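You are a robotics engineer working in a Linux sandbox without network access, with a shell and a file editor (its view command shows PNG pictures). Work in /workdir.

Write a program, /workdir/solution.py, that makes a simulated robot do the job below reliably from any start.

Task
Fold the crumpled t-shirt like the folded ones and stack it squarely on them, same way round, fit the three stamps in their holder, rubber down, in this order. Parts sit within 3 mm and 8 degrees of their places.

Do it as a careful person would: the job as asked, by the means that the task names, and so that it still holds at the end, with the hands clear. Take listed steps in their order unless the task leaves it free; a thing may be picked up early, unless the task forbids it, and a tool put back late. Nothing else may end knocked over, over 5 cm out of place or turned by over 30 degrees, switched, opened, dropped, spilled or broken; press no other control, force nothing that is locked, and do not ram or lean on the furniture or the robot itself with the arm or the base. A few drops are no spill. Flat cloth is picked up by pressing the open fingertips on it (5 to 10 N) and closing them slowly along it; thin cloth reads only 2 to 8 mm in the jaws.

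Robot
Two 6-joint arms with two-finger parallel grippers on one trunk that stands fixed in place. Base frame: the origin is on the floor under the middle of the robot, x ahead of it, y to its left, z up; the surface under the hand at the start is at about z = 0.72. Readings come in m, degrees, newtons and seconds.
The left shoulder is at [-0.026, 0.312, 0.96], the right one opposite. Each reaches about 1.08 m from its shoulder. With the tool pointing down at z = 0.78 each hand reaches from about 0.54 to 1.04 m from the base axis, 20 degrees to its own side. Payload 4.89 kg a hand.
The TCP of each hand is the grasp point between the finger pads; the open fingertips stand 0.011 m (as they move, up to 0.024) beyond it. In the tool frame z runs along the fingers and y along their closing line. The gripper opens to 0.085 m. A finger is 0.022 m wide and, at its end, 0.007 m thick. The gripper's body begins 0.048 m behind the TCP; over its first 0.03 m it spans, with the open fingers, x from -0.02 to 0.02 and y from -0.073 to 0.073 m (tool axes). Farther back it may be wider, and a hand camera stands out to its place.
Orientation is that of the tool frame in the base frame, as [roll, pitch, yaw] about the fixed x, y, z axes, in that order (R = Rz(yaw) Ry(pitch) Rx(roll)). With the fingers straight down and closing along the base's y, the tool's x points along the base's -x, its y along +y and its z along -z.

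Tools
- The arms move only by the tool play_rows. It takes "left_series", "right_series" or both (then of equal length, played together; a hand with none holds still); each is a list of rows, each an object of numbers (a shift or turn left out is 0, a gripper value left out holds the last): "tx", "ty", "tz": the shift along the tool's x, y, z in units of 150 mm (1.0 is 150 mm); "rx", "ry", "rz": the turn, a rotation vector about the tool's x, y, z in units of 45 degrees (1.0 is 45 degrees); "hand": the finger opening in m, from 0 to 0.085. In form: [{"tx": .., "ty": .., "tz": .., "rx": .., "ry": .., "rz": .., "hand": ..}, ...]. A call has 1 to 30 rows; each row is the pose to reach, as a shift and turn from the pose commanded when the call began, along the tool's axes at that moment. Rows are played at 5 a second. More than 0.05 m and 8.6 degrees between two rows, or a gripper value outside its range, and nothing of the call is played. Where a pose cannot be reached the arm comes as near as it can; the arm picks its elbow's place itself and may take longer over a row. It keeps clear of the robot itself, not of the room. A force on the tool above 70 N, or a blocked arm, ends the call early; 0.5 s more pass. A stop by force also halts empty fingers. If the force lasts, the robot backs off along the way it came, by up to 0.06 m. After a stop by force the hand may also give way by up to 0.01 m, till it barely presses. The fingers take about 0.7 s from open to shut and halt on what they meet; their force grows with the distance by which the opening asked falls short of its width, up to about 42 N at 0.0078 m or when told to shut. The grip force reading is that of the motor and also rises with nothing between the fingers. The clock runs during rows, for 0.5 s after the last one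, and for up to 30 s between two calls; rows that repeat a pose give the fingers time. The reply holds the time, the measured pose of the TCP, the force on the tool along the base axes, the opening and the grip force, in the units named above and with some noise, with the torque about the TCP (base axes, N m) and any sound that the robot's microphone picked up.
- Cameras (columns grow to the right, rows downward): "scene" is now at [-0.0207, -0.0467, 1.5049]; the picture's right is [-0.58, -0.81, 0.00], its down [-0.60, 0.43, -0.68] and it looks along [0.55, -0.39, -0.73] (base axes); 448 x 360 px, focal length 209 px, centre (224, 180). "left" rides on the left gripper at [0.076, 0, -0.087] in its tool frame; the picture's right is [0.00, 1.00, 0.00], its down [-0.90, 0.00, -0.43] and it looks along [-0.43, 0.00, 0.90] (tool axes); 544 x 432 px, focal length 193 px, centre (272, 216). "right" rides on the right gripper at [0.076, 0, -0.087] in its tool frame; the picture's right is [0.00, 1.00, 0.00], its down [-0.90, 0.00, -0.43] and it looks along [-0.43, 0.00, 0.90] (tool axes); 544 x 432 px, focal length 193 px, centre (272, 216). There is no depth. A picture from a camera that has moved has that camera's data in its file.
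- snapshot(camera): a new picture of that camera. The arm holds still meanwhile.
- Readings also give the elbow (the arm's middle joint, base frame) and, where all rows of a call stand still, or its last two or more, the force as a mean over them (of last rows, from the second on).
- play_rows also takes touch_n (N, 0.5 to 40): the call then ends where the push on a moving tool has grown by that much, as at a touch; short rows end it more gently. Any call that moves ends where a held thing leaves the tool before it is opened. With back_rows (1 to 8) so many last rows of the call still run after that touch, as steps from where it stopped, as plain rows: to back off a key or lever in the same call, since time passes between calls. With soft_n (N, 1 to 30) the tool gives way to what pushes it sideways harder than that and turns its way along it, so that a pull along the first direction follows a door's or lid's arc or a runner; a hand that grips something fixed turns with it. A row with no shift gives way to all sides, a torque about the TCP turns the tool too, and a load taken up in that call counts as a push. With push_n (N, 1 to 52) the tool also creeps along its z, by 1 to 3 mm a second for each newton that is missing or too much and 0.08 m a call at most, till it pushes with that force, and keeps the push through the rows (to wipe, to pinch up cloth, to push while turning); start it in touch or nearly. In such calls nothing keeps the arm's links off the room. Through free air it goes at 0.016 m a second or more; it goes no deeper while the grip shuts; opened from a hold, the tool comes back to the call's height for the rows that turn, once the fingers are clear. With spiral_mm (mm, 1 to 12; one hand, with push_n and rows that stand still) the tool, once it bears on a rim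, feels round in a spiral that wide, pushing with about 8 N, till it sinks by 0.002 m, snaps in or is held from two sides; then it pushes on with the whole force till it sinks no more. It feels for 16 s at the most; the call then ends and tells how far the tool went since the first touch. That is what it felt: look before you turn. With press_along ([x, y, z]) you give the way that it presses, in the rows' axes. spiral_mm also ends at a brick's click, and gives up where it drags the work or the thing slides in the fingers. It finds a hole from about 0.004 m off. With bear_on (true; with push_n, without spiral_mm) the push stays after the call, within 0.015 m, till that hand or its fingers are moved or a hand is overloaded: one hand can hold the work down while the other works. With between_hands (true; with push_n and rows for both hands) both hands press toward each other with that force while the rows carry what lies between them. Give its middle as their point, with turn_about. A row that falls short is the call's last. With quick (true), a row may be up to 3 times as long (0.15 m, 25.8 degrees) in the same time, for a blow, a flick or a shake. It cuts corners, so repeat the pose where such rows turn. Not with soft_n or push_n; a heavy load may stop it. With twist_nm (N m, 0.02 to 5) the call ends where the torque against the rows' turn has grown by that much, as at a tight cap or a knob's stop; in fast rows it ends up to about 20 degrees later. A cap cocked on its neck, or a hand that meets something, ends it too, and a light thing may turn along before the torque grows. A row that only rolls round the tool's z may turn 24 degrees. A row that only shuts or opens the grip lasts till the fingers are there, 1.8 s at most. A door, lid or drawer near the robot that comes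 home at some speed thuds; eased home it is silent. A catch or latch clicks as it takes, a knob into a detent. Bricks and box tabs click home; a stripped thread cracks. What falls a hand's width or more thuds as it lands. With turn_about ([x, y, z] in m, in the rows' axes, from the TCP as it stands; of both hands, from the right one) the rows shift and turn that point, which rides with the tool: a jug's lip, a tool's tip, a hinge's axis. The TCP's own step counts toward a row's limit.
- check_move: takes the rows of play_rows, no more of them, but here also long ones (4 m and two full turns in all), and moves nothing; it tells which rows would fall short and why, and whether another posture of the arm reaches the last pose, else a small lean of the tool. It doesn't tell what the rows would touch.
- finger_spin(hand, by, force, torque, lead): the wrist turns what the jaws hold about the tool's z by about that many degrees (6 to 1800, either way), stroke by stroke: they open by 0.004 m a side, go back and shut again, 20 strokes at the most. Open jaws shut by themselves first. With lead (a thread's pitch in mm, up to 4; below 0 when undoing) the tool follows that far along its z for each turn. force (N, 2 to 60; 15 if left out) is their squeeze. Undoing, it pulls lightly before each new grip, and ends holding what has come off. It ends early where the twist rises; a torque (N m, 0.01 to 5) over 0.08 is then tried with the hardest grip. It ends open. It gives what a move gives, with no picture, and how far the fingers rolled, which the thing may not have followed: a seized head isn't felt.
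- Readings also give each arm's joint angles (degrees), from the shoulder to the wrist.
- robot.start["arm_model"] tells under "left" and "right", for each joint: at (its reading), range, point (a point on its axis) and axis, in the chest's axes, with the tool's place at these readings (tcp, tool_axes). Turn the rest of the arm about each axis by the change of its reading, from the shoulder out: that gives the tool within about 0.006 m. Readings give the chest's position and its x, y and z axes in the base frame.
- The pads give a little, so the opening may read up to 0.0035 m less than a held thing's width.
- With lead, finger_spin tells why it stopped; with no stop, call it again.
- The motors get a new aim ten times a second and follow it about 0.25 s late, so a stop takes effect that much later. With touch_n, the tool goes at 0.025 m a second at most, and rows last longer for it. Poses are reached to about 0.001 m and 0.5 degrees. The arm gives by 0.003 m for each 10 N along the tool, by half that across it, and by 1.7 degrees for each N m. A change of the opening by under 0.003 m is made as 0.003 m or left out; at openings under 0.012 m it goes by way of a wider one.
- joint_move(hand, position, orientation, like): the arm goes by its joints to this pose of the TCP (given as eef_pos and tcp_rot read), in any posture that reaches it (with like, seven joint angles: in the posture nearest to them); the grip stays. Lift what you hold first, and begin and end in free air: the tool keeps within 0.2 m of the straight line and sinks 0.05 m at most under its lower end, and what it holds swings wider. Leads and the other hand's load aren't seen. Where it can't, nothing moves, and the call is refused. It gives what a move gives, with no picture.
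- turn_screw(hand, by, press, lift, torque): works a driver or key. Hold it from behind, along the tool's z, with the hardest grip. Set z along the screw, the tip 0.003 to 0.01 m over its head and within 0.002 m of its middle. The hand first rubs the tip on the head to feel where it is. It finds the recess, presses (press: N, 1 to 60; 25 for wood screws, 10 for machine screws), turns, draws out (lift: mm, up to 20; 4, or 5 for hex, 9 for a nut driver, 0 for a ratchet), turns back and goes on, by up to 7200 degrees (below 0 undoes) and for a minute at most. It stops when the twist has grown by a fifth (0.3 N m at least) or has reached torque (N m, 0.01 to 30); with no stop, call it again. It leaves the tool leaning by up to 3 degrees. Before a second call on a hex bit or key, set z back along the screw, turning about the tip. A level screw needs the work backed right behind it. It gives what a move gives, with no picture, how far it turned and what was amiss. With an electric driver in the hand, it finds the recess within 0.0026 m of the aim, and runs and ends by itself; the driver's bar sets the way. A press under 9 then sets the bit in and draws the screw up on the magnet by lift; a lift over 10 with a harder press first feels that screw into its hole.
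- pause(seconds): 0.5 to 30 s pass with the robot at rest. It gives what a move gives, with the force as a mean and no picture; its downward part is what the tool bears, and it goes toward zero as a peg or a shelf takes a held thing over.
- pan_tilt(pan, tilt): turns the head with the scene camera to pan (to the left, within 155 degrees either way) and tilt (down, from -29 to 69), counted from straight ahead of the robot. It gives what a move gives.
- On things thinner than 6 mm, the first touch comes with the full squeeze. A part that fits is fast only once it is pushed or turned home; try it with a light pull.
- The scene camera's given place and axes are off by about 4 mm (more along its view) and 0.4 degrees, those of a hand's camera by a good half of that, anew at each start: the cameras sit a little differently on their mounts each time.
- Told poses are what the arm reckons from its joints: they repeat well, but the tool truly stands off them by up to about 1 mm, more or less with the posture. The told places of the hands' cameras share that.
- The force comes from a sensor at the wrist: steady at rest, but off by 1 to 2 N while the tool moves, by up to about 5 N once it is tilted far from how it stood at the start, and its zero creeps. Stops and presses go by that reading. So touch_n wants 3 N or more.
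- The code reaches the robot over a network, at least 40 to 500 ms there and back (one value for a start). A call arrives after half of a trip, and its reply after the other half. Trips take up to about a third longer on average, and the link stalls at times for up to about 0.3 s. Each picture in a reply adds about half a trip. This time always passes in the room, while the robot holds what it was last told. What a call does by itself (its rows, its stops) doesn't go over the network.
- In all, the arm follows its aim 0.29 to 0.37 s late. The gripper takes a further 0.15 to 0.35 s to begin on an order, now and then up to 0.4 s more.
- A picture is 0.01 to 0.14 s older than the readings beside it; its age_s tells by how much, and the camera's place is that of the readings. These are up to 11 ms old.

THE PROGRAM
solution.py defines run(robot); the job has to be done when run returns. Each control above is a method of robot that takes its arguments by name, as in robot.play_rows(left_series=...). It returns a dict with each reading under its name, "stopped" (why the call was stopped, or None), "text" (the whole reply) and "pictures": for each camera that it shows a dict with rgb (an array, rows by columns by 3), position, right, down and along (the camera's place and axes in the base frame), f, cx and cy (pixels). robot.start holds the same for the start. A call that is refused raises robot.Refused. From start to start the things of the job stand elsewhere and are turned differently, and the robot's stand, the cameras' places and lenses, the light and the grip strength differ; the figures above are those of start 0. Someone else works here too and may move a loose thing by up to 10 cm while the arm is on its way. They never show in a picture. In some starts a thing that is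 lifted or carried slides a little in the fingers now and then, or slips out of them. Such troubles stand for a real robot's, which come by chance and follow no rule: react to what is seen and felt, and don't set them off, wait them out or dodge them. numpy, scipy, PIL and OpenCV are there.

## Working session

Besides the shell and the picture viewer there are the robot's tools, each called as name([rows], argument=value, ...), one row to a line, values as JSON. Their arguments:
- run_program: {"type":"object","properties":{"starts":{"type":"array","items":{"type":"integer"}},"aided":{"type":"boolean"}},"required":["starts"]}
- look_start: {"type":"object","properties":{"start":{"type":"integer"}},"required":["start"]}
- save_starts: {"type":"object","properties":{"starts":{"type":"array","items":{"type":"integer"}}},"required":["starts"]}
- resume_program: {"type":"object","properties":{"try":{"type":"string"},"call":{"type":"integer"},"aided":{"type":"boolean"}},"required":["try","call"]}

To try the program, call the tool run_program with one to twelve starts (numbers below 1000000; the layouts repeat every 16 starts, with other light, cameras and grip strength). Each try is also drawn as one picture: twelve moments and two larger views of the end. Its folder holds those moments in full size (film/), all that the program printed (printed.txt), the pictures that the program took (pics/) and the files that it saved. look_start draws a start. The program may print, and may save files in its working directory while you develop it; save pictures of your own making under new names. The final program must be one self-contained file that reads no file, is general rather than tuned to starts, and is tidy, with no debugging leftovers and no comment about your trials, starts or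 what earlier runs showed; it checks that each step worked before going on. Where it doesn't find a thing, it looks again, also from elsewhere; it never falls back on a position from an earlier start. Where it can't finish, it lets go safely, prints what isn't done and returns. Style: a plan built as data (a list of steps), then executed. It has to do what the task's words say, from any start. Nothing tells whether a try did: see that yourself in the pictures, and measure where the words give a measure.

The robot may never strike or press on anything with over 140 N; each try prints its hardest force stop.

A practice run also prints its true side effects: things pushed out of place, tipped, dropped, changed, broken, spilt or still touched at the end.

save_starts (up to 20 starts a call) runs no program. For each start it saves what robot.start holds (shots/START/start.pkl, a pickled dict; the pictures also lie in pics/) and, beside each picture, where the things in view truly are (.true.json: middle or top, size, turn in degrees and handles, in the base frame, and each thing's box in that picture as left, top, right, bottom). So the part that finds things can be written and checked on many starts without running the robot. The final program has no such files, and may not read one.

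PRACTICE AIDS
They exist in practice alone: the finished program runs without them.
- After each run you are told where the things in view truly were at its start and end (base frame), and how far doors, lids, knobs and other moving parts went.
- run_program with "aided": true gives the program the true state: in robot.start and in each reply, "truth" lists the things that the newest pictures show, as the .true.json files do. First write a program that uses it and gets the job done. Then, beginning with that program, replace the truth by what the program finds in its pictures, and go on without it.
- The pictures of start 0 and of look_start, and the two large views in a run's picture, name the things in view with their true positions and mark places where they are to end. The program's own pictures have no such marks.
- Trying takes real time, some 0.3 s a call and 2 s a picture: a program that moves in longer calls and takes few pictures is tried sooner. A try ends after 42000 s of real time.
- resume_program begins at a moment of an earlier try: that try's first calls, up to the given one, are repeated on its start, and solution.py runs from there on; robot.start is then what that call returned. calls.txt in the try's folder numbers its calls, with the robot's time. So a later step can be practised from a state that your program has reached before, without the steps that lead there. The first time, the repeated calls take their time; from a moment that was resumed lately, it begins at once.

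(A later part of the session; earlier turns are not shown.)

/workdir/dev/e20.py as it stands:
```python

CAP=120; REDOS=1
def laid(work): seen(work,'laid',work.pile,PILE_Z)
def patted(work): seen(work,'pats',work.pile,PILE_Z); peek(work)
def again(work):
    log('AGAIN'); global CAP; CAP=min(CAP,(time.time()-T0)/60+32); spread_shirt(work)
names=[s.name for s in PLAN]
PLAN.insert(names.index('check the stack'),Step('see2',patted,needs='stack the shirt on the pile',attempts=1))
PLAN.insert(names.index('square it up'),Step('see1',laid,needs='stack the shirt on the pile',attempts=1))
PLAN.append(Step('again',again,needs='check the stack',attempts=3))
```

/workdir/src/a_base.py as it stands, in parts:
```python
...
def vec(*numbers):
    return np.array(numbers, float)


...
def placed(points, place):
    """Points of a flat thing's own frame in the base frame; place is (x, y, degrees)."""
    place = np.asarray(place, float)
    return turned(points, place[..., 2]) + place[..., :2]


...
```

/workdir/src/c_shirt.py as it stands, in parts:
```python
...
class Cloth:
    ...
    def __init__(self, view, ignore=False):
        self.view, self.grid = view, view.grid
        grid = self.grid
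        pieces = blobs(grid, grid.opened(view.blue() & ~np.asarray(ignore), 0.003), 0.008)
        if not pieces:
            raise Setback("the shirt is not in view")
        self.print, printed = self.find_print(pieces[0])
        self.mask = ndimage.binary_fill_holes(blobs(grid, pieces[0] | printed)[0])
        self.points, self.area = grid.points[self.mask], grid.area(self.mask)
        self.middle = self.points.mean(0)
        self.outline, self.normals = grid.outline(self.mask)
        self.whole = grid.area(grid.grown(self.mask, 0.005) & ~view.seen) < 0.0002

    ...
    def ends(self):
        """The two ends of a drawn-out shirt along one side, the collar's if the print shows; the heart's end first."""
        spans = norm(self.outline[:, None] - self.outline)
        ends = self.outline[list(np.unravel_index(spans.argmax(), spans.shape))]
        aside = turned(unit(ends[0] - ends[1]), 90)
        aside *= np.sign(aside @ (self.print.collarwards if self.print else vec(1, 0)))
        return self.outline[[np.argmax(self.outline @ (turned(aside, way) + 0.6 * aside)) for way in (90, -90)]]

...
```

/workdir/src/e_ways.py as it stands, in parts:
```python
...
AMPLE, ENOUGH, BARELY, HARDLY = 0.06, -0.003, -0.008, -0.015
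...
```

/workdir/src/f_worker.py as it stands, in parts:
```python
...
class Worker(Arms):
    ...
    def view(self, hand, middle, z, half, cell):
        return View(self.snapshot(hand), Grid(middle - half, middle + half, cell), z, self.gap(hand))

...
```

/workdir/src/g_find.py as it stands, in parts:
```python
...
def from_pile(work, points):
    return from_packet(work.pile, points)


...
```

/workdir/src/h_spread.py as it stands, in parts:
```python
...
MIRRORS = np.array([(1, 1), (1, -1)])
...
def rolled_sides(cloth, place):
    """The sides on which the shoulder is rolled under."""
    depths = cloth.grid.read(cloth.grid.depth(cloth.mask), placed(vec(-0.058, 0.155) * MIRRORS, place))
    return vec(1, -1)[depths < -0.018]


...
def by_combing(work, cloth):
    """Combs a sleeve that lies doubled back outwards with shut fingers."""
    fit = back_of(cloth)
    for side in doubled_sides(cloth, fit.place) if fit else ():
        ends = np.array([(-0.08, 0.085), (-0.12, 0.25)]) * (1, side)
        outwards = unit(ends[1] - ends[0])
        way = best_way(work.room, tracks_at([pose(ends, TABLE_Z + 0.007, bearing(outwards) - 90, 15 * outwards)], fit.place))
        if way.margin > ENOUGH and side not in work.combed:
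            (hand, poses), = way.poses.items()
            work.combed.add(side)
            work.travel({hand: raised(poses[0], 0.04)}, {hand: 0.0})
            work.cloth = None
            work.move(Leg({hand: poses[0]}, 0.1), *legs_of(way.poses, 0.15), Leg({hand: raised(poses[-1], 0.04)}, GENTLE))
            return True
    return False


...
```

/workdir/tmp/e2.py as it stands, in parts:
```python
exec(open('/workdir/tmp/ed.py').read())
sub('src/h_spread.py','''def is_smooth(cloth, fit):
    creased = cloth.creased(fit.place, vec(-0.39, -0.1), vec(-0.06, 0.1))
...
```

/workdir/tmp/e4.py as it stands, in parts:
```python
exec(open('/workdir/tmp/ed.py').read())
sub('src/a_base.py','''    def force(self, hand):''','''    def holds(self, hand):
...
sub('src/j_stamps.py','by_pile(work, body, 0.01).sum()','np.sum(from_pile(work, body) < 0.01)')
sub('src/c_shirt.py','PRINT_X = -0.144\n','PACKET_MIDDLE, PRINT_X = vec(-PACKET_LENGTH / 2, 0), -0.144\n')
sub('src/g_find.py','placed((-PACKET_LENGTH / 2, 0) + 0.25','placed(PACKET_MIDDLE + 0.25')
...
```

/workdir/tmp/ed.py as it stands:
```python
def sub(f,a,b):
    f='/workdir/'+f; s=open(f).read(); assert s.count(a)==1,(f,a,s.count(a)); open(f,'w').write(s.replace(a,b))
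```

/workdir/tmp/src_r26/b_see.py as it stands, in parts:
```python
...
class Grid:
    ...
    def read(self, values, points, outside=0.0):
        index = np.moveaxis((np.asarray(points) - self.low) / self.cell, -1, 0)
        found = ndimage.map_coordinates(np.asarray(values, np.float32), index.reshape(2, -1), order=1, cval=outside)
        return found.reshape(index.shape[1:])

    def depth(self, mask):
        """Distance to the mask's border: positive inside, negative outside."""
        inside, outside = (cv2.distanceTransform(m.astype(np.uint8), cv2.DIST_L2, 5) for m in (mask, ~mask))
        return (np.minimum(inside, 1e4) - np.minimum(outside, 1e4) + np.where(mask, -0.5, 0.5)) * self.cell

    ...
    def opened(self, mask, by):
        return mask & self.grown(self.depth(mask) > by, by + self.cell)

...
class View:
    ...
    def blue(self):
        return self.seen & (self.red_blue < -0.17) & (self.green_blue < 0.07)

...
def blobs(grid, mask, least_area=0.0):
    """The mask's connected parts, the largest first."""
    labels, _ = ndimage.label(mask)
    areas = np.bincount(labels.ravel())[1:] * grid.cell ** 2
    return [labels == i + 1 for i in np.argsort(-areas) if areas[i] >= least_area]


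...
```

```bash
cd /workdir; cat src/i_fold.py src/j_stamps.py src/k_plan.py
```

```text
# ---------------------------------------------------------------- steps: folding and stacking

FOLDING_ROOM = mirrored([(0.015, 0.07), (-0.1, 0.22), (-0.19, 0.195), (-0.2, 0.155), (-0.435, 0.15), (-0.45, 0.08)])
SleeveHold = namedtuple("SleeveHold", "down depth worth")
SLEEVE_HOLDS = (SleeveHold(0.0, PINCH_DEPTH, 0.03), SleeveHold(0.04, PINCH_DEPTH, 0.018), SleeveHold(0.015, 0.065, 0.015))
CROSS_FOLD_X = -0.216
CrossHold = namedtuple("CrossHold", "offsets lean worth")
CROSS_HOLDS = (CrossHold((0.068, -0.068), 0, AMPLE), CrossHold((0.076, -0.076), 0, 0.02),
               CrossHold((0.068, -0.068), 15, 0.015), CrossHold((0.068, -0.068), -15, 0.015))
ONE_HANDED = CrossHold((0,), 0, HARDLY)
CROSS_DEPTH, CROSS_SPAN, CROSS_ARC = 0.04, 0.05, 0.35
CARRY_Y, HANGING_LENGTH, LAY_X, TWIST_LEVER = 0.075, 0.187, -0.198, 0.018
PAT_SPOTS = np.array([(-0.18, 0), (-0.125, 0), (-0.07, 0)])


def fold_track(start, end, rest, lean=30, arc=0.4):
    """From a pinch in an arc over to the end, the fingers leaning back onto the fold."""
    over, t = end - start[:2], np.linspace(0.25, 1, 4)
    turn = 2 * wrap(bearing(over) - bearing(start[4:]))
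    heights = 0.004 + (rest - 0.004) * t + arc * norm(over) * np.sin(np.pi * t)
    return np.vstack([start, pose(start[:2] + np.outer(1 - np.cos(np.pi * t), over / 2), TABLE_Z + heights,
                                  start[3] + turn * t, np.outer(-lean * t, unit(over)))])


def side_tracks(outline, side, hold=SLEEVE_HOLDS[0]):
    """Tracks that fold in the sleeve and the hem's corner where these stand out on this side, the longer first."""
    x, y = outline[:, 0], side * outline[:, 1]
    line = np.interp(x, *np.transpose(FOLDED_SIDE[:-3:-1]))
    tracks = []
    for beyond in sorted((np.where(zone, y - line, -1) for zone in (x > -0.25, x < -0.38)), key=np.max, reverse=True):
        if beyond.max() > 0.019:
            edge_x = x[beyond > beyond.max() - 0.02].mean()
            down, depth, _ = hold if edge_x > -0.25 else SLEEVE_HOLDS[0]
            i = np.argmax(beyond - 10 * abs(x - edge_x + down) - (beyond < beyond.max() - 0.035))
            start = pinch_pose(outline[i], vec(0, -side), min(depth, 0.005 + beyond[i] / 2))
            end_y = min(2 * line[i] - side * start[1] + 0.004, side * start[1] - 0.03)
            tracks.append(fold_track(start, vec(min(x[i], -0.1), side * end_y), 0.018))
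    return tracks


def end_edge(outline, y, end):
    """The point of an outline's collar end (1) or hem end (-1) that lies so far from its middle line."""
    return outline[np.argmin(abs(outline[:, 1] - y) + (end * outline[:, 0] < (end * outline[:, 0]).max() - 0.06))]


def cross_tracks(outline, hold):
    """Tracks that fold the hem end over the collar end."""
    tracks = []
    for y in hold.offsets:
        start = pinch_pose(end_edge(outline, y, -1), vec(1, 0), CROSS_DEPTH)
        tracks.append(fold_track(start, vec(2 * CROSS_FOLD_X - start[0] - 0.004, 1.04 * start[1]), 0.021, 15, CROSS_ARC))
        tracks[-1][1:, 5] += hold.lean * vec(0.5, 1, 1, 1) - 6 * np.sign(y)
    return tracks


def lifting_tracks(outline):
    """Tracks that lift the folded shirt by the two corners of its fold."""
    starts = [pinch_pose(end_edge(outline, y, -1), vec(1, 0)) for y in (CARRY_Y, -CARRY_Y)]
    return [[start, pose(start[:2] + (0.1, 0), PILE_Z + HANGING_LENGTH + 0.04, start[3])] for start in starts]


def stacking_tracks(drag, short):
    """Tracks, in the pile's frame, that lay the hanging shirt down from the collar to the fold, the other side up."""
    return [lay_track(vec(LAY_X + short, y), 90, vec(-1, 0), HANGING_LENGTH, 20, 0.022, drag - short, PILE_Z)
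            for y in (-CARRY_Y, CARRY_Y)]


def folding_margins(room, places, outline):
    """The margins for all folds at each place; one hand will do for the sides, but two are better."""
    def margins(*tracks, most=AMPLE):
        return np.minimum(margins_of(room, tracks_at(tracks, places)), most)

    found = [np.max([margins(*cross_tracks(STRIP[0], hold), most=hold.worth) for hold in CROSS_HOLDS], 0)]
    for side in (1, -1):
        if tracks := side_tracks(outline, side):
            first = np.max([margins(side_tracks(outline, side, hold)[0], most=hold.worth) for hold in SLEEVE_HOLDS], 0)
            found.append(np.maximum(margins(*tracks), np.min([first, *map(margins, tracks[1:])], 0)))
    return np.min(found, 0)


def places_to_fold(room, pile):
    """The best places for the flat shirt, and their margins; the best of a first choice are tried a little displaced."""
    def laying(places):
        turning = 0.001 * (100 - abs(wrap(places[:, 2] + 180 - pile[2])))
        arms = margins_of(room, tracks_at(flat_tracks(HEM_HOLD, True), places))
        return soft_least(room.margins(FOLDING_ROOM, places) + 0.012, turning, arms)

    def all_steps(places):
        lifting = margins_of(room, tracks_at(lifting_tracks(DOUBLED[0]), places))
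        return soft_least(laying(places), folding_margins(room, places, FLAT[0]) - 0.005, lifting)

    places, _ = room.places(FOLDING_ROOM, 2000, pile[2] + np.arange(80, 281, 10))
    places = places[varied(places, laying(places), 330)]
    fitness = all_steps(places)
    for _ in range(2):
        near = places[varied(places, fitness, 12)].repeat(8, 0) + room.chance.normal(0, (0.012, 0.016, 3), (96, 3))
        places, fitness = np.vstack([places, near]), np.append(fitness, all_steps(near))
    good = fitting(fitness + 0.005)
    good = good[varied(places[good], fitness[good], 100)]
    return places[good], fitness[good]


def shirt_as(work, shapes, anchor):
    """The shirt's place by the anchor, and its outline in its own frame; it has to have one of these shapes."""
    cloth = find_shirt(work)
    fits = [cloth.find(shape, work.shirt_angle + np.arange(-20, 21, 5)) for shape in shapes] if cloth else []
    fit = max(fits, key=lambda fit: fit.share, default=None)
    if not fit or fit.share < 0.6:
        raise Spoilt("the shirt has lost its shape")
    place = Fit(cloth, anchor, fit.place).place
    work.shirt_angle = place[2]
    return place, unplaced(cloth.outline, place)


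def first_with_room(work, place, choices):
    """The way along the first of these sets of tracks for which the arms have room, or else the roomiest."""
    ways = []
    for tracks in choices:
        ways.append(best_way(work.room, tracks_at(tracks, place)))
        if ways[-1].margin > 0.005 * work.setbacks:
            break
    return max(ways, key=lambda way: way.margin)


def fold_over(work, way, span=0.04, sweep=0.0):
    if way.margin < HARDLY:
        raise Spoilt("the shirt lies out of reach")
    work.pinch(way, span)
    work.move(*legs_of(way.poses, GENTLE))
    work.release(sweep=sweep)


def fold_side(work, side):
    """Folds one side in, and again whatever of it still stands out."""
    for folds_left in range(4, -1, -1):
        place, outline = shirt_as(work, STAGES[side], FAR_SIDE[side])
        choices = [side_tracks(outline, side, hold) for hold in SLEEVE_HOLDS]
        if not choices[0]:
            return
        if folds_left:
            fold_over(work, first_with_room(work, place, (tracks[:count] for tracks in choices for count in (2, 1))))
    raise Spoilt("a side of the shirt still stands out")


def fold_across(work):
    """Folds the hem end over the collar end; the print stays underneath."""
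    if packet_on_table(work):
        return
    place, outline = shirt_as(work, [STRIP], STRIP)
    way = first_with_room(work, place, (cross_tracks(outline, hold) for hold in CROSS_HOLDS))
    if way.margin < HARDLY + 0.008 * work.setbacks:
        way = first_with_room(work, place, [cross_tracks(outline, ONE_HANDED)])
    fold_over(work, way, CROSS_SPAN, 0.05)
    work.shirt_near = placed(PACKET_MIDDLE, place)
    if not packet_on_table(work):
        raise Spoilt("the folded shirt is not neat")


def neat(cloth, fit):
    return fit if fit and fit.share > 0.8 and 0.03 < cloth.area < 0.047 else None


def packet_on_table(work):
    """The fit of the shirt if it lies neatly folded on the table with its print down, else None."""
    cloth = find_shirt(work)
    return cloth and not cloth.print and neat(cloth, cloth.find(DOUBLED, work.shirt_angle + np.arange(-20, 21, 5)))


def with_twist_allowed_for(poses, pile):
    """A hand that leans sideways wrings its corner shorter; it is held lower, and stops sooner, by as much."""
    stations, sideways = np.arange(len(poses)) / BETWEEN, dot(poses[:, 4:], heading(poses[:, 3]))
    shorter = TWIST_LEVER * abs(np.sin(np.radians(sideways[2 * BETWEEN:].mean() - sideways[0, 0])))
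    lower, sooner = np.interp(stations, (1, 2, 3, 5), (0, 1, 1, 0)), np.interp(stations, (3, 5), (0, 1))
    return poses + shorter * pose(np.outer(sooner, heading(pile[2])), -lower)


def stacking_way(work, lift):
    """The way onto the pile; where room is tight, the shirt is drawn less far along it."""
    ways = []
    for drag, short in ((0.02, 0), (0, 0), (0, 0.01), (-0.02, 0)):
        poses = leaning_poses(work.room, chained(lift, tracks_at(stacking_tracks(drag, short), work.pile)))
        poses, _ = eased(work.room, {hand: with_twist_allowed_for(p, work.pile) for hand, p in poses.items()}, 5)
        ways.append(Way(poses, margin_along(work.room, poses)))
        if ways[-1].margin > 0.005 * work.setbacks:
            break
    return max(ways, key=lambda way: way.margin)


def stack_shirt(work):
    """Lifts the folded shirt with both hands and lays it on the pile, print up."""
    cloth = find_shirt(work)
    if not cloth:
        return
    packet = packet_on_table(work)
    if not packet:
        raise Spoilt("the shirt has come unfolded")
    work.pile = find_pile(work, placed(PACKET_MIDDLE, work.pile))
    place = Fit(cloth, FOLD_END, packet.place).place
    way = stacking_way(work, tracks_at(lifting_tracks(unplaced(cloth.outline, place)), place))
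    if way.margin < HARDLY:
        raise Spoilt("the folded shirt lies out of reach")
    work.pinch(way, CROSS_SPAN)
    work.carry(*legs_of(way.poses, GENTLE, 0, 1), *legs_of(way.poses, 0.3, 1, 2))
    work.carry(*legs_of(way.poses, 0.15, 2))
    work.release(sweep=0.04)
    work.move(*legs_of({hand: p[4 * BETWEEN + 1::-1] for hand, p in way.poses.items()}, BRISK, 0, 3))


def stack_seen(work):
    return Cloth(work.look(placed(PACKET_MIDDLE, work.pile), 0.33, PILE_Z + 0.02, 0.3, 0.0015))


def stacked(work):
    """The shirt on the pile, and its place; it has to lie there folded, print up."""
    cloth = stack_seen(work)
    fit = neat(cloth, cloth.packet())
    if not fit or abs(wrap(fit.place[2] - work.pile[2])) > 20:
        raise Spoilt("the shirt has come unfolded on the pile")
    return cloth, fit.place


def square_up(work):
    """Where the collar lies off the pile's middle, draws a shoulder outwards; the cloth springs back a little."""
    for _ in range(2):
        cloth, place = stacked(work)
        aside = unplaced(place[:2], work.pile)[1]
        outwards = vec(0, -np.sign(aside))
        start = pinch_pose(vec(-0.06, 0) + 0.088 * outwards, -outwards, z=PILE_Z + 0.004)
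        track = [start, raised(start, 0.014), start + pose((0.7 * abs(aside) + 0.007) * outwards, 0.016)]
        way = best_way(work.room, tracks_at([track], place))
        if abs(aside) < 0.015 or way.margin < BARELY:
            return
        work.cloth = cloth
        work.pinch(way, CROSS_SPAN)
        work.move(*legs_of(way.poses, 0.06))
        work.release(sweep=0.035)


def pat_down(work):
    """Pats the shirt on the pile flat, first along its middle and then to both sides of it."""
    pats = list(itertools.product((0.03, 0.08), PAT_SPOTS))
    track = [pose(spot, PILE_Z + height + fingertip(gap) - fingertip(0))
             for gap, spot in pats for height in (0.072, 0.032, 0.012, 0.072)]
    way = best_way(work.room, tracks_at([track[-1], *track], work.pile))
    work.travel({hand: poses[0] for hand, poses in way.poses.items()})
    for i, (gap, _) in enumerate(pats):
        work.move(*(leg for k, speed in enumerate((GENTLE, 0.12, 0.05, GENTLE), 4 * i)
                    for leg in legs_of(way.poses, speed, k, k + 1, dict.fromkeys(way.poses, gap))))


def check_stack(work):
    cloth, place = stacked(work)
    if from_pile(work, cloth.outline).max() > 0.025 or abs(wrap(place[2] - work.pile[2])) > 8:
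        raise Spoilt("the shirt does not lie squarely on the pile")
    if from_packet(place, cloth.outline).max() > 0.018:
        raise Spoilt("a part of the shirt sticks out")


# ---------------------------------------------------------------- steps: fitting the stamps

TIP_HEIGHT = 0.016
FINGER_PLAY = 0.014


def room_for_grip(work, views, stamp, place, yaw, width):
    """The margin of the open fingers to what stands round the stamp, and of the gripper's body to the pile."""
    grid = views[0].grid
    standing = sum(view.blue() | view.wooden() & ~view.orange() for view in views) == len(views)
    own = abs(unplaced(grid.points, place)) < np.ptp(stamp.shape[0], axis=0) / 2 + 0.004
    fingers = [(x, side * (width + FINGER_PLAY + y) / 2) for x in (-0.011, 0, 0.011) for y in (0, 0.022) for side in (1, -1)]
    free = -grid.read(grid.depth(grid.opened(standing & ~own.all(-1), 0.003)), placed(fingers, (*place[:2], yaw)), -1)
    body = placed([(x, y) for x in (-0.08, 0.02) for y in (-0.07, 0, 0.07)], (*place[:2], yaw))
    return 2 * min(free.min(), 0.02) - 0.01 * np.sum(from_pile(work, body) < 0.01)


def lowest_path(work, stamp, start, end):
    """A waypoint, and the height at which the stamp then passes the holder, the other stamps and the pile."""
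    vias = (start + end) / 2 + Grid((-0.2, -0.2), (0.21, 0.21), 0.025).points.reshape(-1, 2)
    paths = np.vstack([np.linspace(start, vias, 12), np.linspace(vias, end, 12)])

    def too_near(distances, wanted):
        return distances.min(0) < min(wanted, distances[0, 0] - 0.002, distances[-1, 0] - 0.002)

    heights = np.full(len(vias), RIM_Z + 0.013)
    for name in {rest.name for rest in STAMPS} - {stamp.name}:
        spots = work.stamps_near.get(name)
        heights[np.any([too_near(norm(paths - spot), 0.072) for spot in spots], 0) if spots else ...] = PILE_Z + 0.005
    heights[too_near(from_pile(work, paths), 0.06)] = PILE_Z + 0.07
    astray = too_near(work.room.tall_distance_at(paths), 0.15)
    best = np.argmin(heights + astray + 0.05 * (norm(vias - start) + norm(vias - end)))
    return vias[best], heights[best]


def stamp_way(work, stamp, place, views, spot, floor):
    """The best way from a grip on the stamp down to a spot on this floor, where it stands square with the holder."""
    on_holder = (abs(unplaced(place[:2], work.holder)) < HOLDER_SIZE / 2).all()
    via, height = lowest_path(work, stamp, place[:2], spot)
    path = [place[:2], place[:2], via, spot, spot, spot]
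    tips = TIP_HEIGHT + vec(RIM_Z if on_holder else TABLE_Z, *[height + 0.005 * on_holder] * 3, floor + 0.017, floor)
    tracks, merits = [], []
    for angle, width in stamp.widths.items():
        merit = room_for_grip(work, views, stamp, place, place[2] + angle, width)
        for turn in wrap(work.holder[2] - place[2] + np.arange(0, 360, stamp.symmetry)):
            yaws = place[2] + angle + turn * vec(0, 0, 0.5, 1, 1, 1)
            tracks.append([pose(path, tips + fingertip(width) - fingertip(0), yaws)])
            merits.append(merit)
    way = best_way(work.room, tracks, vec(*merits), may_lean=False)
    if way.margin < ENOUGH - 0.02:
        raise Setback(f"the {stamp.name} stamp is out of reach")
    return way


def grip_stamp(work, stamp, place, way):
    (hand, poses), = way.poses.items()
    width = stamp.widths[min(stamp.widths, key=lambda angle: abs(wrap(poses[0, 3] - place[2] - angle, 180)))]
    work.travel({hand: raised(poses[0], 0.045)}, {hand: width + FINGER_PLAY})
    mark_near(work.view(hand, place[:2], TABLE_Z + STAMP_HEIGHT, 0.04, 0.001), stamp, place[:2], 0.009)
    work.move(Leg({hand: raised(poses[0], 0.022)}, 0.1))
    if cut_short(work.play(Leg({hand: poses[0]}, 0.03), touch_n=7)):
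        raise Setback("a finger met something beside the stamp")
    work.way = way
    work.move(grip_leg([hand], width - 0.01))
    if abs(work.gap(hand) + 0.001 - width) > 0.004:
        raise Setback(f"the fingers do not hold the {stamp.name} stamp squarely")


def set_down(work, way, in_pocket):
    """Sets the stamp down, and feels round for the pocket if it seems to rest on a rim."""
    (hand, poses), = way.poses.items()
    work.carry(*legs_of(way.poses, 0.1, 0, 1), *legs_of(way.poses, GENTLE, 1, 3), *legs_of(way.poses, 0.1, 3, 4))
    work.play(Leg({hand: raised(poses[-1], -0.006)}, 0.015), touch_n=5)
    if in_pocket and work.pose(hand)[2] > poses[-1, 2] + 0.003:
        work.play(Leg({hand: work.aim(hand)}), push_n=12, spiral_mm=7)
    if not work.holds(hand):
        raise Setback("the stamp slipped out of the fingers")
    work.release(FINGER_PLAY)


def pressed_home(work, stamp, hand):
    """Presses on the stamp in its pocket with shut fingers, and tells whether its top is as low as it should be."""
    seated = pose(placed(stamp.pocket, work.holder), POCKET_Z + STAMP_HEIGHT + fingertip(0), work.pose(hand)[3])
    work.move(Leg({hand: raised(seated, 0.04)}, GENTLE), grip_leg([hand], 0.0), Leg({hand: raised(seated, 0.012)}, 0.1))
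    work.play(Leg({hand: raised(seated, -0.008)}, 0.015), touch_n=8)
    height = work.pose(hand)[2] - seated[2]
    work.move(Leg({hand: raised(seated, 0.05)}, GENTLE))
    return abs(height) < 0.0025


def move_stamp(work, stamp, spot, floor):
    """Takes the stamp to the spot, and tells which hand did."""
    place, views = find_stamp(work, stamp)
    way = stamp_way(work, stamp, place, views, spot, floor)
    grip_stamp(work, stamp, place, way)
    set_down(work, way, floor == POCKET_Z)
    work.room.note([place[:2]], [spot])
    work.stamps_near[stamp.name] = [spot]
    return next(iter(way.poses))


def fit_stamp(work, stamp):
    hand = move_stamp(work, stamp, placed(stamp.pocket, work.holder), POCKET_Z)
    if not pressed_home(work, stamp, hand):
        raise Setback(f"the {stamp.name} stamp does not sit in its pocket")


def make_room(work):
    """Where the table is tight for folding the shirt, sets aside the stamps that stand in the way."""
    room, grid = work.room, work.room.grid
    if work.flat_places[1][0] > 0.003:
        return
    find_holder(work)
    spots = [find_stamp(work, stamp)[0][:2] for stamp in STAMPS]
    room.note(taken=spots)
    places, _ = places_to_fold(room, work.pile)
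    room.note(put=spots)
    needed = grid.depth(joined([grid.inside(placed(FOLDING_ROOM, place)) for place in places[:5]], grid))
    for stamp, spot in zip(STAMPS, spots):
        if grid.read(needed, spot) > -0.045:
            free = np.min([room.clear_depth - 0.06, room.tall_distance - 0.16, -needed - 0.1,
                           0.2 - abs(reach_to(grid.points) - 0.58)], 0)
            merits = np.minimum(free, 0) - 0.02 * norm(grid.points - work.holder[:2])
            move_stamp(work, stamp, grid.points.reshape(-1, 2)[merits.argmax()], TABLE_Z)
    work.flat_places = places_to_fold(room, work.pile)


# ---------------------------------------------------------------- the plan

Step = namedtuple("Step", "name action arguments needs attempts", defaults=((), None, 4))

PLAN = [
    Step("survey the tables", survey, attempts=3),
    Step("make room to fold", make_room, needs="survey the tables", attempts=2),
    Step("spread the shirt out on its face", spread_shirt, needs="survey the tables", attempts=8),
    Step("fold in one side", fold_side, (1,), "spread the shirt out on its face"),
    Step("fold in the other side", fold_side, (-1,), "fold in one side"),
    Step("fold the hem end over", fold_across, needs="fold in the other side"),
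    Step("stack the shirt on the pile", stack_shirt, needs="fold the hem end over"),
    Step("square it up", square_up, needs="stack the shirt on the pile", attempts=2),
    Step("pat it smooth", pat_down, needs="stack the shirt on the pile", attempts=2),
    Step("check the stack", check_stack, needs="stack the shirt on the pile"),
    Step("measure the holder", find_holder, needs="survey the tables", attempts=3),
    *(Step(f"fit the {stamp.name} stamp", fit_stamp, (stamp,), "measure the holder", 6) for stamp in STAMPS),
    Step("take the hands clear", Worker.travel, ({},), attempts=2),
]
REDO_FROM, REDOS = 2, 3


def run(robot):
    """Works through the plan; a step that fails is tried again, and a spoilt shirt is folded anew."""
    work, done, failures, redos, index = Worker(robot), {None}, Counter(), 0, 0
    while index < len(PLAN):
        step = PLAN[index]
        if step.needs not in done or failures[step.name] >= step.attempts:
            index += 1
            continue
        try:
            work.setbacks = failures[step.name]
            step.action(work, *step.arguments)
            done.add(step.name)
            index += 1
        except Setback as setback:
            print(f"{step.name}: {setback}")
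            failures[step.name] += 1
            work.let_go()
            if isinstance(setback, Spoilt) and redos < REDOS:
                done -= {later.name for later in PLAN[REDO_FROM:]}
                failures, redos, index = Counter(), redos + 1, REDO_FROM
    missing = [step.name for step in PLAN if step.name not in done]
    print("Not done: " + "; ".join(missing) if missing else "All steps are done.")
```

```bash
cd /workdir; cat dev/dbg.py; cat dev/mockall.sh; cat dev/res.py; ls tmp | head -80
```

```text
# ---- dev harness
import time, json, traceback, inspect
LOG=open('log.txt','w'); T0=time.time(); CAP=100
np.set_printoptions(precision=3,suppress=True,linewidth=200)
def log(*a,**k): print(*a,file=LOG,flush=True)
HEAPS={0:(.462,-.886),1:(.362,-.058),2:(.385,-.039),3:(.429,-.774),4:(.363,-.822),5:(.376,-.895),6:(.852,-.318),7:(.39,-.868),8:(.392,-.117),9:(.364,-.062),10:(.344,-.027),11:(.424,-.176),12:(.462,-.009),13:(.355,-.019),14:(.41,-.075),15:(.326,-.047)}
SKIP={'play_rows','f','call','snapshot','view','play','move','travel','run','run0','<module>','<listcomp>','<genexpr>','<lambda>','where','w'}
def where(n=2):
    f=inspect.currentframe().f_back; out=[]
    while f and len(out)<n and f.f_code.co_name not in('run0','run'):
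        if f.f_code.co_name not in SKIP: out.append(f.f_code.co_name)
        f=f.f_back
    return '-'.join(out[::-1])
class Spy:
    def __init__(s,robot):
        s.r=robot; s.start=robot.start; s.Refused=robot.Refused; s.n=0; s.true={}; s.note(s.start); s.last=s.start
    def note(s,r):
        for t in r.get('truth',[]):
            if t['name']=='folded blue t-shirt' and t['centre'][2]<.74: continue
            s.true[t['name']]=t
    def layout(s):
        c=s.true['blue t-shirt']['centre'][:2]; return min(HEAPS,key=lambda k:norm(vec(*HEAPS[k])-c))
    def __getattr__(s,name):
        def f(**k):
            t=time.time()
            if t-T0>CAP*60: raise RuntimeError('time cap')
            try: r=getattr(s.r,name)(**k)
            except s.Refused as e: log('REFUSED',name,e); raise
            s.n+=1; s.note(r)
            if 'left_eef_pos' in r: s.last=r
            if name=='check_move': return r
            if name=='snapshot':
                sh=s.true.get('blue t-shirt'); tag=where()
                log(s.n,'snap',k['camera'],tag,*([sh.get('lies_open'),sh.get('top_z')] if sh else []))
                p=dict(r['pictures'][k['camera']]); fn='s%03d_%s_%s'%(s.n,k['camera'],tag)
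                cv2.imwrite(fn+'.png',p.pop('rgb')[:,:,::-1]); p={a:np.array(b).tolist() for a,b in p.items()}
                if sh and 'own_corners' in sh: p['own']=sh['own_corners']+[sh['neck']]
                p['gap']=s.last.get(k['camera']+'_finger_gap',0); p['joints']=[s.last[h+'_eef_pos']+s.last[h+'_tcp_rot'] for h in HANDS]; json.dump(s.true,open('true%03d.json'%s.n,'w'))
                json.dump(p,open(fn+'.json','w')); return r
            log(s.n,where(1),*['%s=%s'%(a.replace('_series','')[:5],b if 'series' not in a else len(b)) for a,b in k.items() if a!='quick'],'real %.0f'%(time.time()-t),'t',r.get('t'),(r.get('stopped') or '').replace('stopped in row','STOP').replace('the force on the tool changed by as much as was asked','touch').split('; the commanded')[0][:110],
              *['%s %s F%s g%s/%s'%(h[0],r.get(h+'_eef_pos'),r.get(h+'_contact_force'),r.get(h+'_finger_gap'),r.get(h+'_grasp_force')) for h in HANDS if h+'_series' in k])
            extra=[l for l in r['text'].split('\n') if l and not l.startswith(('t:','left_','right_','chest','head','left joints','right joints','stopped in'))]
            if extra: log('     ',extra)
            return r
        return f
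Worker_check=Worker.check_cloth_unmoved
def traced(fn,show):
    def w(*a,**k):
        t=time.process_time(); r=fn(*a,**k); log('  #',where(1),fn.__name__,show(r,*a),'cpu %.1f'%(time.process_time()-t)); return r
    return w
def why(room,poses):
    P={**PARKED,**poses}; T={'apart':arms_apart(P['left'],P['right'])}
    for h,p in poses.items():
        st=posture(h,p).stretch; m=arm_margin(room,h,p)
        T.update({h[0]+'far':STRETCH_LIMIT+.01-st,h[0]+'near':st-STRETCH_LEAST,h[0]+'roll':.002*(ROLL_LIMIT-abs(roll(h,p))),h[0]+'self':clear_of_itself(arm_links(h,p)),h[0]+'tall':np.where(m<arm_margin(None,h,p),m,1.)})
    return ','.join('%s@%.1f:%.0f'%(k,T[k].argmin()/BETWEEN,T[k].min()*1000) for k in sorted(T,key=lambda k:T[k].min())[:2])
best_way=traced(best_way,lambda r,room,*a:'%.3f %s %s'%(r.margin,why(room,r.poses),{h:(p[0,:4].round(2).tolist(),p[-1].round(2).tolist()) for h,p in r.poses.items()}))
Cloth.find=traced(Cloth.find,lambda r,c,sh,*a:'%s %.2f %s area %.2f print %s'%([k for k,v in globals().items() if v is sh],r.share,r.place,c.area/SHIRT_AREA,bool(c.print)))
Cloth.packet=traced(Cloth.packet,lambda r,c:r and '%.2f %s area %.4f'%(r.share,r.place,c.area))
agreed_place=traced(agreed_place,lambda r,p,s:'%s from %s'%(r.round(4).tolist(),np.round(p,4).tolist()))
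stacking_way=traced(stacking_way,lambda r,w,*a:'%.3f %s %s'%(r.margin,why(w.room,r.poses),{h:p[::4].round(2).tolist() for h,p in r.poses.items()}))
places_to_fold=traced(places_to_fold,lambda r,*a:'%s %s'%(r[0][0],r[1][[0,-1]]))
folding_margins=traced(folding_margins,lambda r,*a:'%.3f'%r.max())
lowest_path=traced(lowest_path,lambda r,w,s,a,b:'%s %s %s %.3f %s'%(a,r[0],b,r[1],w.stamps_near))
run0=run; print0=print
def print(*a,**k):
    if 'file' not in k: log('PRINT',*a)
    print0(*a,**k)
def setup(spy): pass
def run(robot):
    global SPY
    SPY=Spy(robot)
    try: setup(SPY); run0(SPY)
    except Exception: log(traceback.format_exc()); print0('CRASH')
cd /workdir; printf '%s\n' ${@:-0 1 3 4 5 6 8 9 10 11 13 14} | xargs -P2 -I{} sh -c 'timeout 560 python dev/mock.py {} > tmp/mock{}.out 2>&1'
for L in ${@:-0 1 3 4 5 6 8 9 10 11 13 14}; do echo "== $L $(grep best_way tmp/mock$L/log.txt | head -16| awk '{printf "%s:%s ",substr($2,1,5),$4*1000}') $(grep -c WARN tmp/mock$L/log.txt)W $(grep -o ' t [0-9.]*' tmp/mock$L/log.txt | tail -1)"; grep -E 'PRINT|Error' tmp/mock$L/log.txt | grep -v 'All steps' | uniq | head -3 | cut -c1-150; done
# res.py run...: top view + peeks of resume experiments
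exec(open('/workdir/dev/lib.py').read())
import re
class G2:
    def __init__(s,pl,h,c): g=Grid((-.107-h,-h),(-.107+h,h),c); s.own=g; s.points=placed(g.points,pl); s.cell=c
ims=[]; N=int(os.environ.get('N',4))
for run,d in [(r,d) for r in sys.argv[1:] for d in sorted(glob.glob("/workdir/runs/%03d_start%s"%(int(r.split(":")[0]),r.split(":")[1] if ":" in r else "*")))]:
    row=[]; run=d.split("start")[1]
    S={int(l.split()[1]):l for l in open(d+'/log.txt').read().split('\n') if l.startswith('SEEN')}
    for f in sorted(glob.glob(d+'/s*_seen*png')+glob.glob(d+'/s*peek*png')):
        p=load(f); n=int(os.path.basename(f)[1:4])
        if 'peek' in f:
            if os.environ.get('OB')=='0': continue
            u,v=project(p,p['own'][:,:2].mean(0),p['own'][:,2].mean()+.03); w=110 if 'scene' in f else 330; im=cv2.resize(cv2.getRectSubPix(p['rgb'],(w,w),(float(u),float(v))),(320,320),interpolation=cv2.INTER_CUBIC); t=''
        elif n in S:
            l=S[n]; pl=vec(*eval(re.search(r'\[.*?\]',l)[0])); z=float(l.split(']')[1].split()[0]); t=l.split()[2]+' '+l.split('thick')[1].split('fit')[0].replace('share ','')
            g=G2(pl,.16,.001); im=up(View(p,g,z+.02).rgb); dots(im,g.own,rectangle(.229,.189)[0][::3]+(-.109,0),(255,0,0),1,0)
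            for q,col in zip(p.get('own',[]),((255,0,0),(255,128,0),(0,255,0),(0,255,255),(255,0,255))): dots(im,g.own,unplaced(q[:2],pl),col,1,2)
        else: continue
        row.append(label(np.ascontiguousarray(im[:320,:320]),'%s:%s %s'%(run,n,t)))
    while len(row)%N and not os.environ.get('PACK'): row.append(row[0]*0)
    ims+=row
save(ims,N)
a.png
b.png
b1.txt
b2.txt
c13.txt
c9.txt
cal.pkl
chk.pkl
chk.py
chk2.py
col.py
colours.npy
comp.py
e1.py
e2.py
e3.py
e4.py
ed.py
fm.py
lf.py
m0.png
m1.png
m2.png
m3.png
maps.py
mock
mock0
mock0.out
mock1
mock1.out
mock10
mock10.out
mock11
mock11.out
mock13
mock13.out
mock14
mock14.out
mock3
mock3.out
mock4
mock4.out
mock5
mock5.out
mock6
mock6.out
mock8
mock8.out
mock9
mock9.out
mont.py
o1
o1.txt
o2
o2.txt
old_d_plan.py
p.py
roll.py
rp.py
rp0.pkl
rp1.pkl
rp10.pkl
rp11.pkl
rp13.pkl
rp14.pkl
rp2.py
rp4.pkl
rp6.pkl
rp8.pkl
rp9.pkl
rt.py
solution15.py
src_r18
src_r20
src_r21
src_r22
src_r24
src_r26
state64.pkl
state65.pkl
```

```bash
cd /workdir; grep -nE 'find|best_way|PRINT|places_to' tmp/mock6/log.txt | cut -c1-220 | head -30; sed -n 1,200p dev/mock.py | head -120
```

```text
16:16 snap left find_pile-look 0.21 0.838
17:  # find_pile packet 1.00 [ 0.426  0.276 44.931] area 0.0367 cpu 0.0
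21:  # survey places_to_fold [  0.498  -0.02  179.61 ] [-0.011 -0.022] cpu 34.3
23:18 snap left find_holder-look 0.21 0.838
25:20 snap left find_holder-look_closely 0.21 0.838
27:22 snap left find_holder-look_closely 0.21 0.838
28:  # find_holder agreed_place [0.5376, 0.3935, 44.9997] from [[0.5376, 0.3935, 44.9989], [0.5376, 0.3935, 45.0005]] cpu 0.0
30:24 snap left find_stamp-look 0.21 0.838
32:26 snap left find_stamp-look_closely 0.21 0.838
34:28 snap left find_stamp-look_closely 0.21 0.838
35:  # find_stamp agreed_place [0.684, 0.273, 41.7359] from [[0.6841, 0.2729, 41.7073], [0.684, 0.2731, 41.7645]] cpu 0.0
37:30 snap left find_stamp-look 0.21 0.838
39:32 snap left find_stamp-look_closely 0.21 0.838
41:34 snap left find_stamp-look_closely 0.21 0.838
42:  # find_stamp agreed_place [0.445, 0.363, -0.0101] from [[0.445, 0.3629, -0.0068], [0.445, 0.3631, -0.0134]] cpu 0.0
44:36 snap left find_stamp-look 0.21 0.838
46:38 snap left find_stamp-look_closely 0.21 0.838
48:40 snap left find_stamp-look_closely 0.21 0.838
49:  # find_stamp agreed_place [0.535, 0.168, 28.9812] from [[0.535, 0.168, 28.8366], [0.535, 0.1681, 29.1259]] cpu 0.0
53:  # make_room places_to_fold [  0.452   0.01  184.634] [ 0.003 -0.002] cpu 40.9
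55:42 snap left find_stamp-look 0.21 0.838
57:44 snap left find_stamp-look_closely 0.21 0.838
59:46 snap left find_stamp-look_closely 0.21 0.838
60:  # find_stamp agreed_place [0.684, 0.273, 41.73] from [[0.684, 0.2729, 41.7172], [0.6839, 0.2731, 41.7427]] cpu 0.0
62:  # stamp_way best_way 0.060 ltall@0.0:60,lnear@5.0:183 {'left': ([0.68, 0.27, 0.76, 41.73], [0.5, 0.57, 0.76, 45.0, 0.0, 0.0])} cpu 0.1
73:56 snap left find_stamp-look 0.21 0.838
75:58 snap left find_stamp-look_closely 0.21 0.838
77:60 snap left find_stamp-look_closely 0.21 0.838
78:  # find_stamp agreed_place [0.535, 0.168, 29.0275] from [[0.535, 0.168, 28.8437], [0.535, 0.1681, 29.2112]] cpu 0.0
80:  # stamp_way best_way 0.048 ltall@2.5:51,lnear@5.0:96 {'left': ([0.53, 0.17, 0.76, -60.97], [0.4, 0.59, 0.76, -45.0, 0.0, 0.0])} cpu 0.1
# kinematic mock with a scripted shirt. usage: mock.py layout
import sys,pickle,json,os,glob
L=int(sys.argv[1]); os.makedirs(f'/workdir/tmp/mock{L}',exist_ok=True); os.chdir(f'/workdir/tmp/mock{L}')
exec(compile(open('/workdir/solution.py').read(),'/workdir/solution.py','exec'))
def load(f):
    p={k:np.array(v) if isinstance(v,list) else v for k,v in json.load(open(f[:-4]+'.json')).items()}; p['rgb']=cv2.imread(f)[:,:,::-1].copy(); return p
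SV=sorted(glob.glob(f'/workdir/runs/009_start{L}/s*sv*.png')); VIEWS=[View(load(f),ROOM_GRID,TABLE_Z,None if 'scene' in f else .085) for f in SV]
Room0=Room; ROOM=Room0(VIEWS); Room=lambda v:ROOM
T={}
for f in glob.glob(f'/workdir/shots/{L}/pics/*.true.json'):
    for t in json.load(open(f))['things']:
        if not(t['name'].startswith('folded') and t['centre'][2]<.74): T[t['name']]=t
for f in glob.glob(f'/workdir/runs/009_start{L}/true*.json'): T.update(json.load(open(f)))
t=T.get('folded blue t-shirt') if L!=6 else dict(centre=[.35,.2],yaw=-45); PC=vec(*t['centre'][:2],t['yaw']+90); PILE=vec(*placed(vec(.107,0),PC),PC[2])
HOLD=vec(*ROOM.middle(ROOM.holders[0]),PC[2]); ST={s.name:vec(*T[s.name+' stamp']['centre'][:2],T[s.name+' stamp']['yaw']+90) if s.name+' stamp' in T else vec(*placed(vec(-.1,s.pocket[1]),HOLD),20) for s in STAMPS}
hp=load(glob.glob('/workdir/runs/007_start2/s*heap*.png')[0]); c=vec(*HEAPS[2]); HEAP=Cloth(View(hp,Grid(c-.2,c+.2,.002),.728,.085)).outline-c
o=T['blue t-shirt']; full=lambda a,b:pattern(a,b)[0]
SH=dict(poly=HEAP,place=vec(*HEAPS[L],bearing(vec(*o['own_corners'][3][:2])-HEAPS[L])-bearing(hp['own'][3,:2]-c)),pr=None,n=0)
class Mock:
    class Refused(Exception): pass
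    def __init__(s):
        s.start=pickle.load(open(f'/workdir/shots/{L}/start.pkl','rb')); s.st=dict(s.start); s.st['text']=''; s.st['t']=0; s.start['truth']=list(T.values()); s.held=None
    def pan_tilt(s,**k): return dict(s.st)
    def snapshot(s,camera):
        if camera=='scene': return dict(pictures=s.start['pictures'],text='')
        R=Rotation.from_euler('xyz',s.st[camera+'_tcp_rot'],degrees=True).as_matrix()
        p=dict(position=s.st[camera+'_eef_pos']+R@[.076,0,-.087],right=R@[0,1,0],down=R@[-.9025,0,-.4307],along=R@[-.4307,0,.9025],f=192.7,cx=272,cy=216)
        im=np.full((432,544,3),(200,186,156),np.uint8)
        def fill(q,z,col): cv2.fillPoly(im,[(np.stack(project(p,q,z),-1).clip(-2000,2000)*16).round().astype('i4')],col,cv2.LINE_AA,4)
        def pr(pl,z):
            for y,r,col in ((.049,.02,(220,70,70)),(0,.024,(240,240,230)),(-.049,.014,(50,130,90))): fill(placed(circle(2*r)[0]+(0,y),pl),z,col)
        B=(105,146,158); fill(placed(PACKET[0],PILE),.758,B); pr(vec(*placed(vec(-.138,0),PILE),PILE[2]),.758)
        z=SH.get('z',.728); fill(placed(SH['poly'],SH['place']),z,B)
        if SH['pr'] is not None: pr(vec(*placed(vec(*SH['pr'][:2]),SH['place']),SH['place'][2]+SH['pr'][2]),z)
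        fill(placed(rectangle(*HOLDER_SIZE)[0],HOLD),RIM_Z,(230,140,68))
        for st in STAMPS: fill(placed(st.shape[0]+st.pocket,HOLD),RIM_Z,(190,116,56))
        for st,col in zip(STAMPS,((220,80,70),(230,205,70),(70,130,95))): fill(placed(st.shape[0],ST[st.name]),.752,(205,160,100)); fill(placed(circle(.014)[0],ST[st.name]),.752,col)
        p['rgb']=im; return dict(pictures={camera:p},text='')
    def play_rows(s,**k):
        a=Arms(s); a.readings=s.st; R0={h:Rotation.from_euler('xyz',s.st[h+'_tcp_rot'],degrees=True) for h in HANDS}; p0={h:vec(*s.st[h+'_eef_pos']) for h in HANDS}
        hs=[h for h in HANDS if h+'_series' in k]; n=len(k[hs[0]+'_series']); assert n<=30; s.st['t']=round(s.st['t']+n*.2+1,1); w=where(1)
        for i in range(n):
            for h in hs:
                v=np.array([[0]*6]+[list(r.values())[:6] for r in k[h+'_series']]); d=v[i+1]-v[i]; q=3 if k.get('quick') else 1
                assert (Rotation.from_rotvec(v[i,3:]*45,degrees=True).inv()*Rotation.from_rotvec(v[i+1,3:]*45,degrees=True)).magnitude()<.15*q and norm(d[:3])*.15<=.05*q,(d,q)
                s.st[h+'_eef_pos']=(p0[h]+R0[h].apply(v[i+1,:3]*.15*(.2 if w=='pull_taut' else .6 if 'touch_n' in k and w!='grip_stamp' else 1))).round(4).tolist(); s.st[h+'_tcp_rot']=(R0[h]*Rotation.from_rotvec(v[i+1,3:]*45,degrees=True)).as_euler('xyz',degrees=True).tolist()
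                if 'hand' in k[h+'_series'][i]: s.st[h+'_finger_gap']=max(.004,k[h+'_series'][i]['hand']+.009*(w=='grip_stamp'))
                s.st[h+'_grasp_force']=15; p=a.pose(h); st=posture(h,p).stretch
                if arm_margin(ROOM,h,p)<-.008: log('WARN margin',h,i,p,arm_margin(ROOM,h,p),arm_margin(None,h,p))
                if st>.815 or st<.16 or abs(roll(h,p))>168: log('WARN',h,i,p,st,roll(h,p))
            ap=arms_apart(a.pose('left'),a.pose('right'))
            if ap<-.005: log('WARN apart',i,ap)
        return dict(s.st)
RNG=np.random.default_rng(int(os.environ.get('SEED',0))+100*L); NOISE=float(os.environ.get('NOISE',0))
rel0=Worker.release
def release(w,*a,**k):
    who=where(4); P=w.way.poses
    if 'nudge' in who: return rel0(w,*a,**k)
    P=w.way.poses; E=np.array([p[-1] for p in P.values()]); S=np.array([p[max(-len(p),-1-4*BETWEEN)] for p in P.values()]); d=unit((E-S).mean(0)[:2]); m=E[:,:2].mean(0); ang=bearing(d)
    F0=np.array([p[0] for p in P.values()]); FU=(E[norm(F0[:,:2]-SH['place'][:2]).argmin(),:2]-m)@turned(d,90)>0
    if 'draw_out' in who: SH.update(poly=np.array([(.02,.01),(-.15,.07),(-.47,.08),(-.46,-.08),(-.15,-.04),(.02,-.01)]),place=vec(*m,ang),pr=(-.23,.01,-90),z=.728)
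    elif 'by_ends' in who: SH.update(poly=np.vstack([[(-.105,0)],OPEN_SIDE[5:],np.multiply(OPEN_SIDE[:4:-1],(1,-1))]),place=vec(*(m+.11*d),ang),pr=(-.14,0,0) if FU else None)
    elif 'lay_flat' in who:
        e=RNG.uniform(-1,1,3)*NOISE; d=turned(d,7*e[2]); m=m+.008*e[:2]
        SH.update(poly=FLAT[0],place=vec(*(m+.069*d),bearing(d)) if 'shoulders' in where(5) else vec(*(m-.395*d),bearing(d)+180),pr=None,n=0)
    elif 'fold_side' in who: SH['n']+=len(P); SH.update(poly=[0,full(SLANTED_SIDE,OPEN_SIDE),full(FOLDED_SIDE,OPEN_SIDE),full(FOLDED_SIDE,SLANTED_SIDE),STRIP[0],STRIP[0]][SH['n']])
    elif 'fold_across' in who: SH.update(poly=DOUBLED[0],pr=None)
    elif 'turn_over' in who:
        on=E[0,2]>.785; d=unit(list(P.values())[0][-1,:2]-list(P.values())[0][-3,:2]); SH.update(place=vec(*(m+.062*d),bearing(d)),z=.777 if on else .728,pr=(-.144,0,0) if on else None)
    elif 'off_pile' in who: pass
    elif 'stack_shirt' in who: e=RNG.uniform(-1,1)*NOISE*.03; SH.update(poly=PACKET[0],place=vec(*placed(vec(0,e),PILE),PILE[2]+e*280),z=.782,pr=(-.144,0,0))
    elif 'square_up' in who: SH.update(place=PILE)
    elif 'turn_onto' in who: SH.update(poly=PACKET[0],place=PILE,z=.782,pr=(-.144,0,0))
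    elif 'set_down' in who: n=min(ST,key=lambda k:norm(ST[k][:2]-F0[0,:2])); ST[n]=vec(*E[0,:2],ST[n][2]+E[0,3]-F0[0,3]); log('MOVED',n,F0[0,:2],E[0,:2])
    elif 'nudge' in who: pass
    elif 'vcarry' in who: SH.update(place=PILE,z=.777)
    elif 'carry_to' in who: SH.update(place=PILE,z=.777)
    rel0(w,*a,**k)
Worker.release=release
t=time.time(); run(Mock()); print0('time',time.time()-t)
```

```bash
cd /workdir; python - <<'E'
exec(open('/workdir/tmp/ed.py').read())
sub('src/c_shirt.py','''        self.view, self.grid = view, view.grid
        grid = self.grid
        pieces = blobs(grid, grid.opened(view.blue() & ~np.asarray(ignore), 0.003), 0.008)''','''        self.view, self.grid, self.ignored = view, view.grid, np.asarray(ignore)
        grid = self.grid
        pieces = blobs(grid, grid.opened(view.blue() & ~self.ignored, 0.003), 0.008)''')
sub('src/h_spread.py','''    depths = cloth.grid.read(cloth.grid.depth(cloth.mask), placed(vec(-0.058, 0.155) * MIRRORS, place))''','''    depths = cloth.grid.read(cloth.grid.depth(cloth.mask | cloth.ignored), placed(vec(-0.058, 0.155) * MIRRORS, place))''')
sub('src/h_spread.py','''        if way.margin > ENOUGH and side not in work.combed:''','''        if way.margin > ENOUGH and side not in work.combed and from_pile(work, placed(ends[1], fit.place)) > 0.015:''')
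E
sh dev/build.sh dev/dbg.py dev/see.py dev/e20.py; NOISE=1 SEED=3 timeout 500 sh dev/mockall.sh 6 13
```

```text
2143 solution.py
== 6 stamp:60 stamp:48 draw_:30 broad:26 lay_f:35 first:12 first:-18 first:148 first:-18 first:24 first:29  0W  t 252.2
KeyError: 'folded blue t-shirt'
== 13 stamp:98 stamp:94 draw_:77 broad:28 lay_f:15 first:-4 first:28 first:17 first:19 first:7 squar:191 pat_d:65 stamp:125 stamp:114 stamp:101 draw_:28  0W  t 475.6
```

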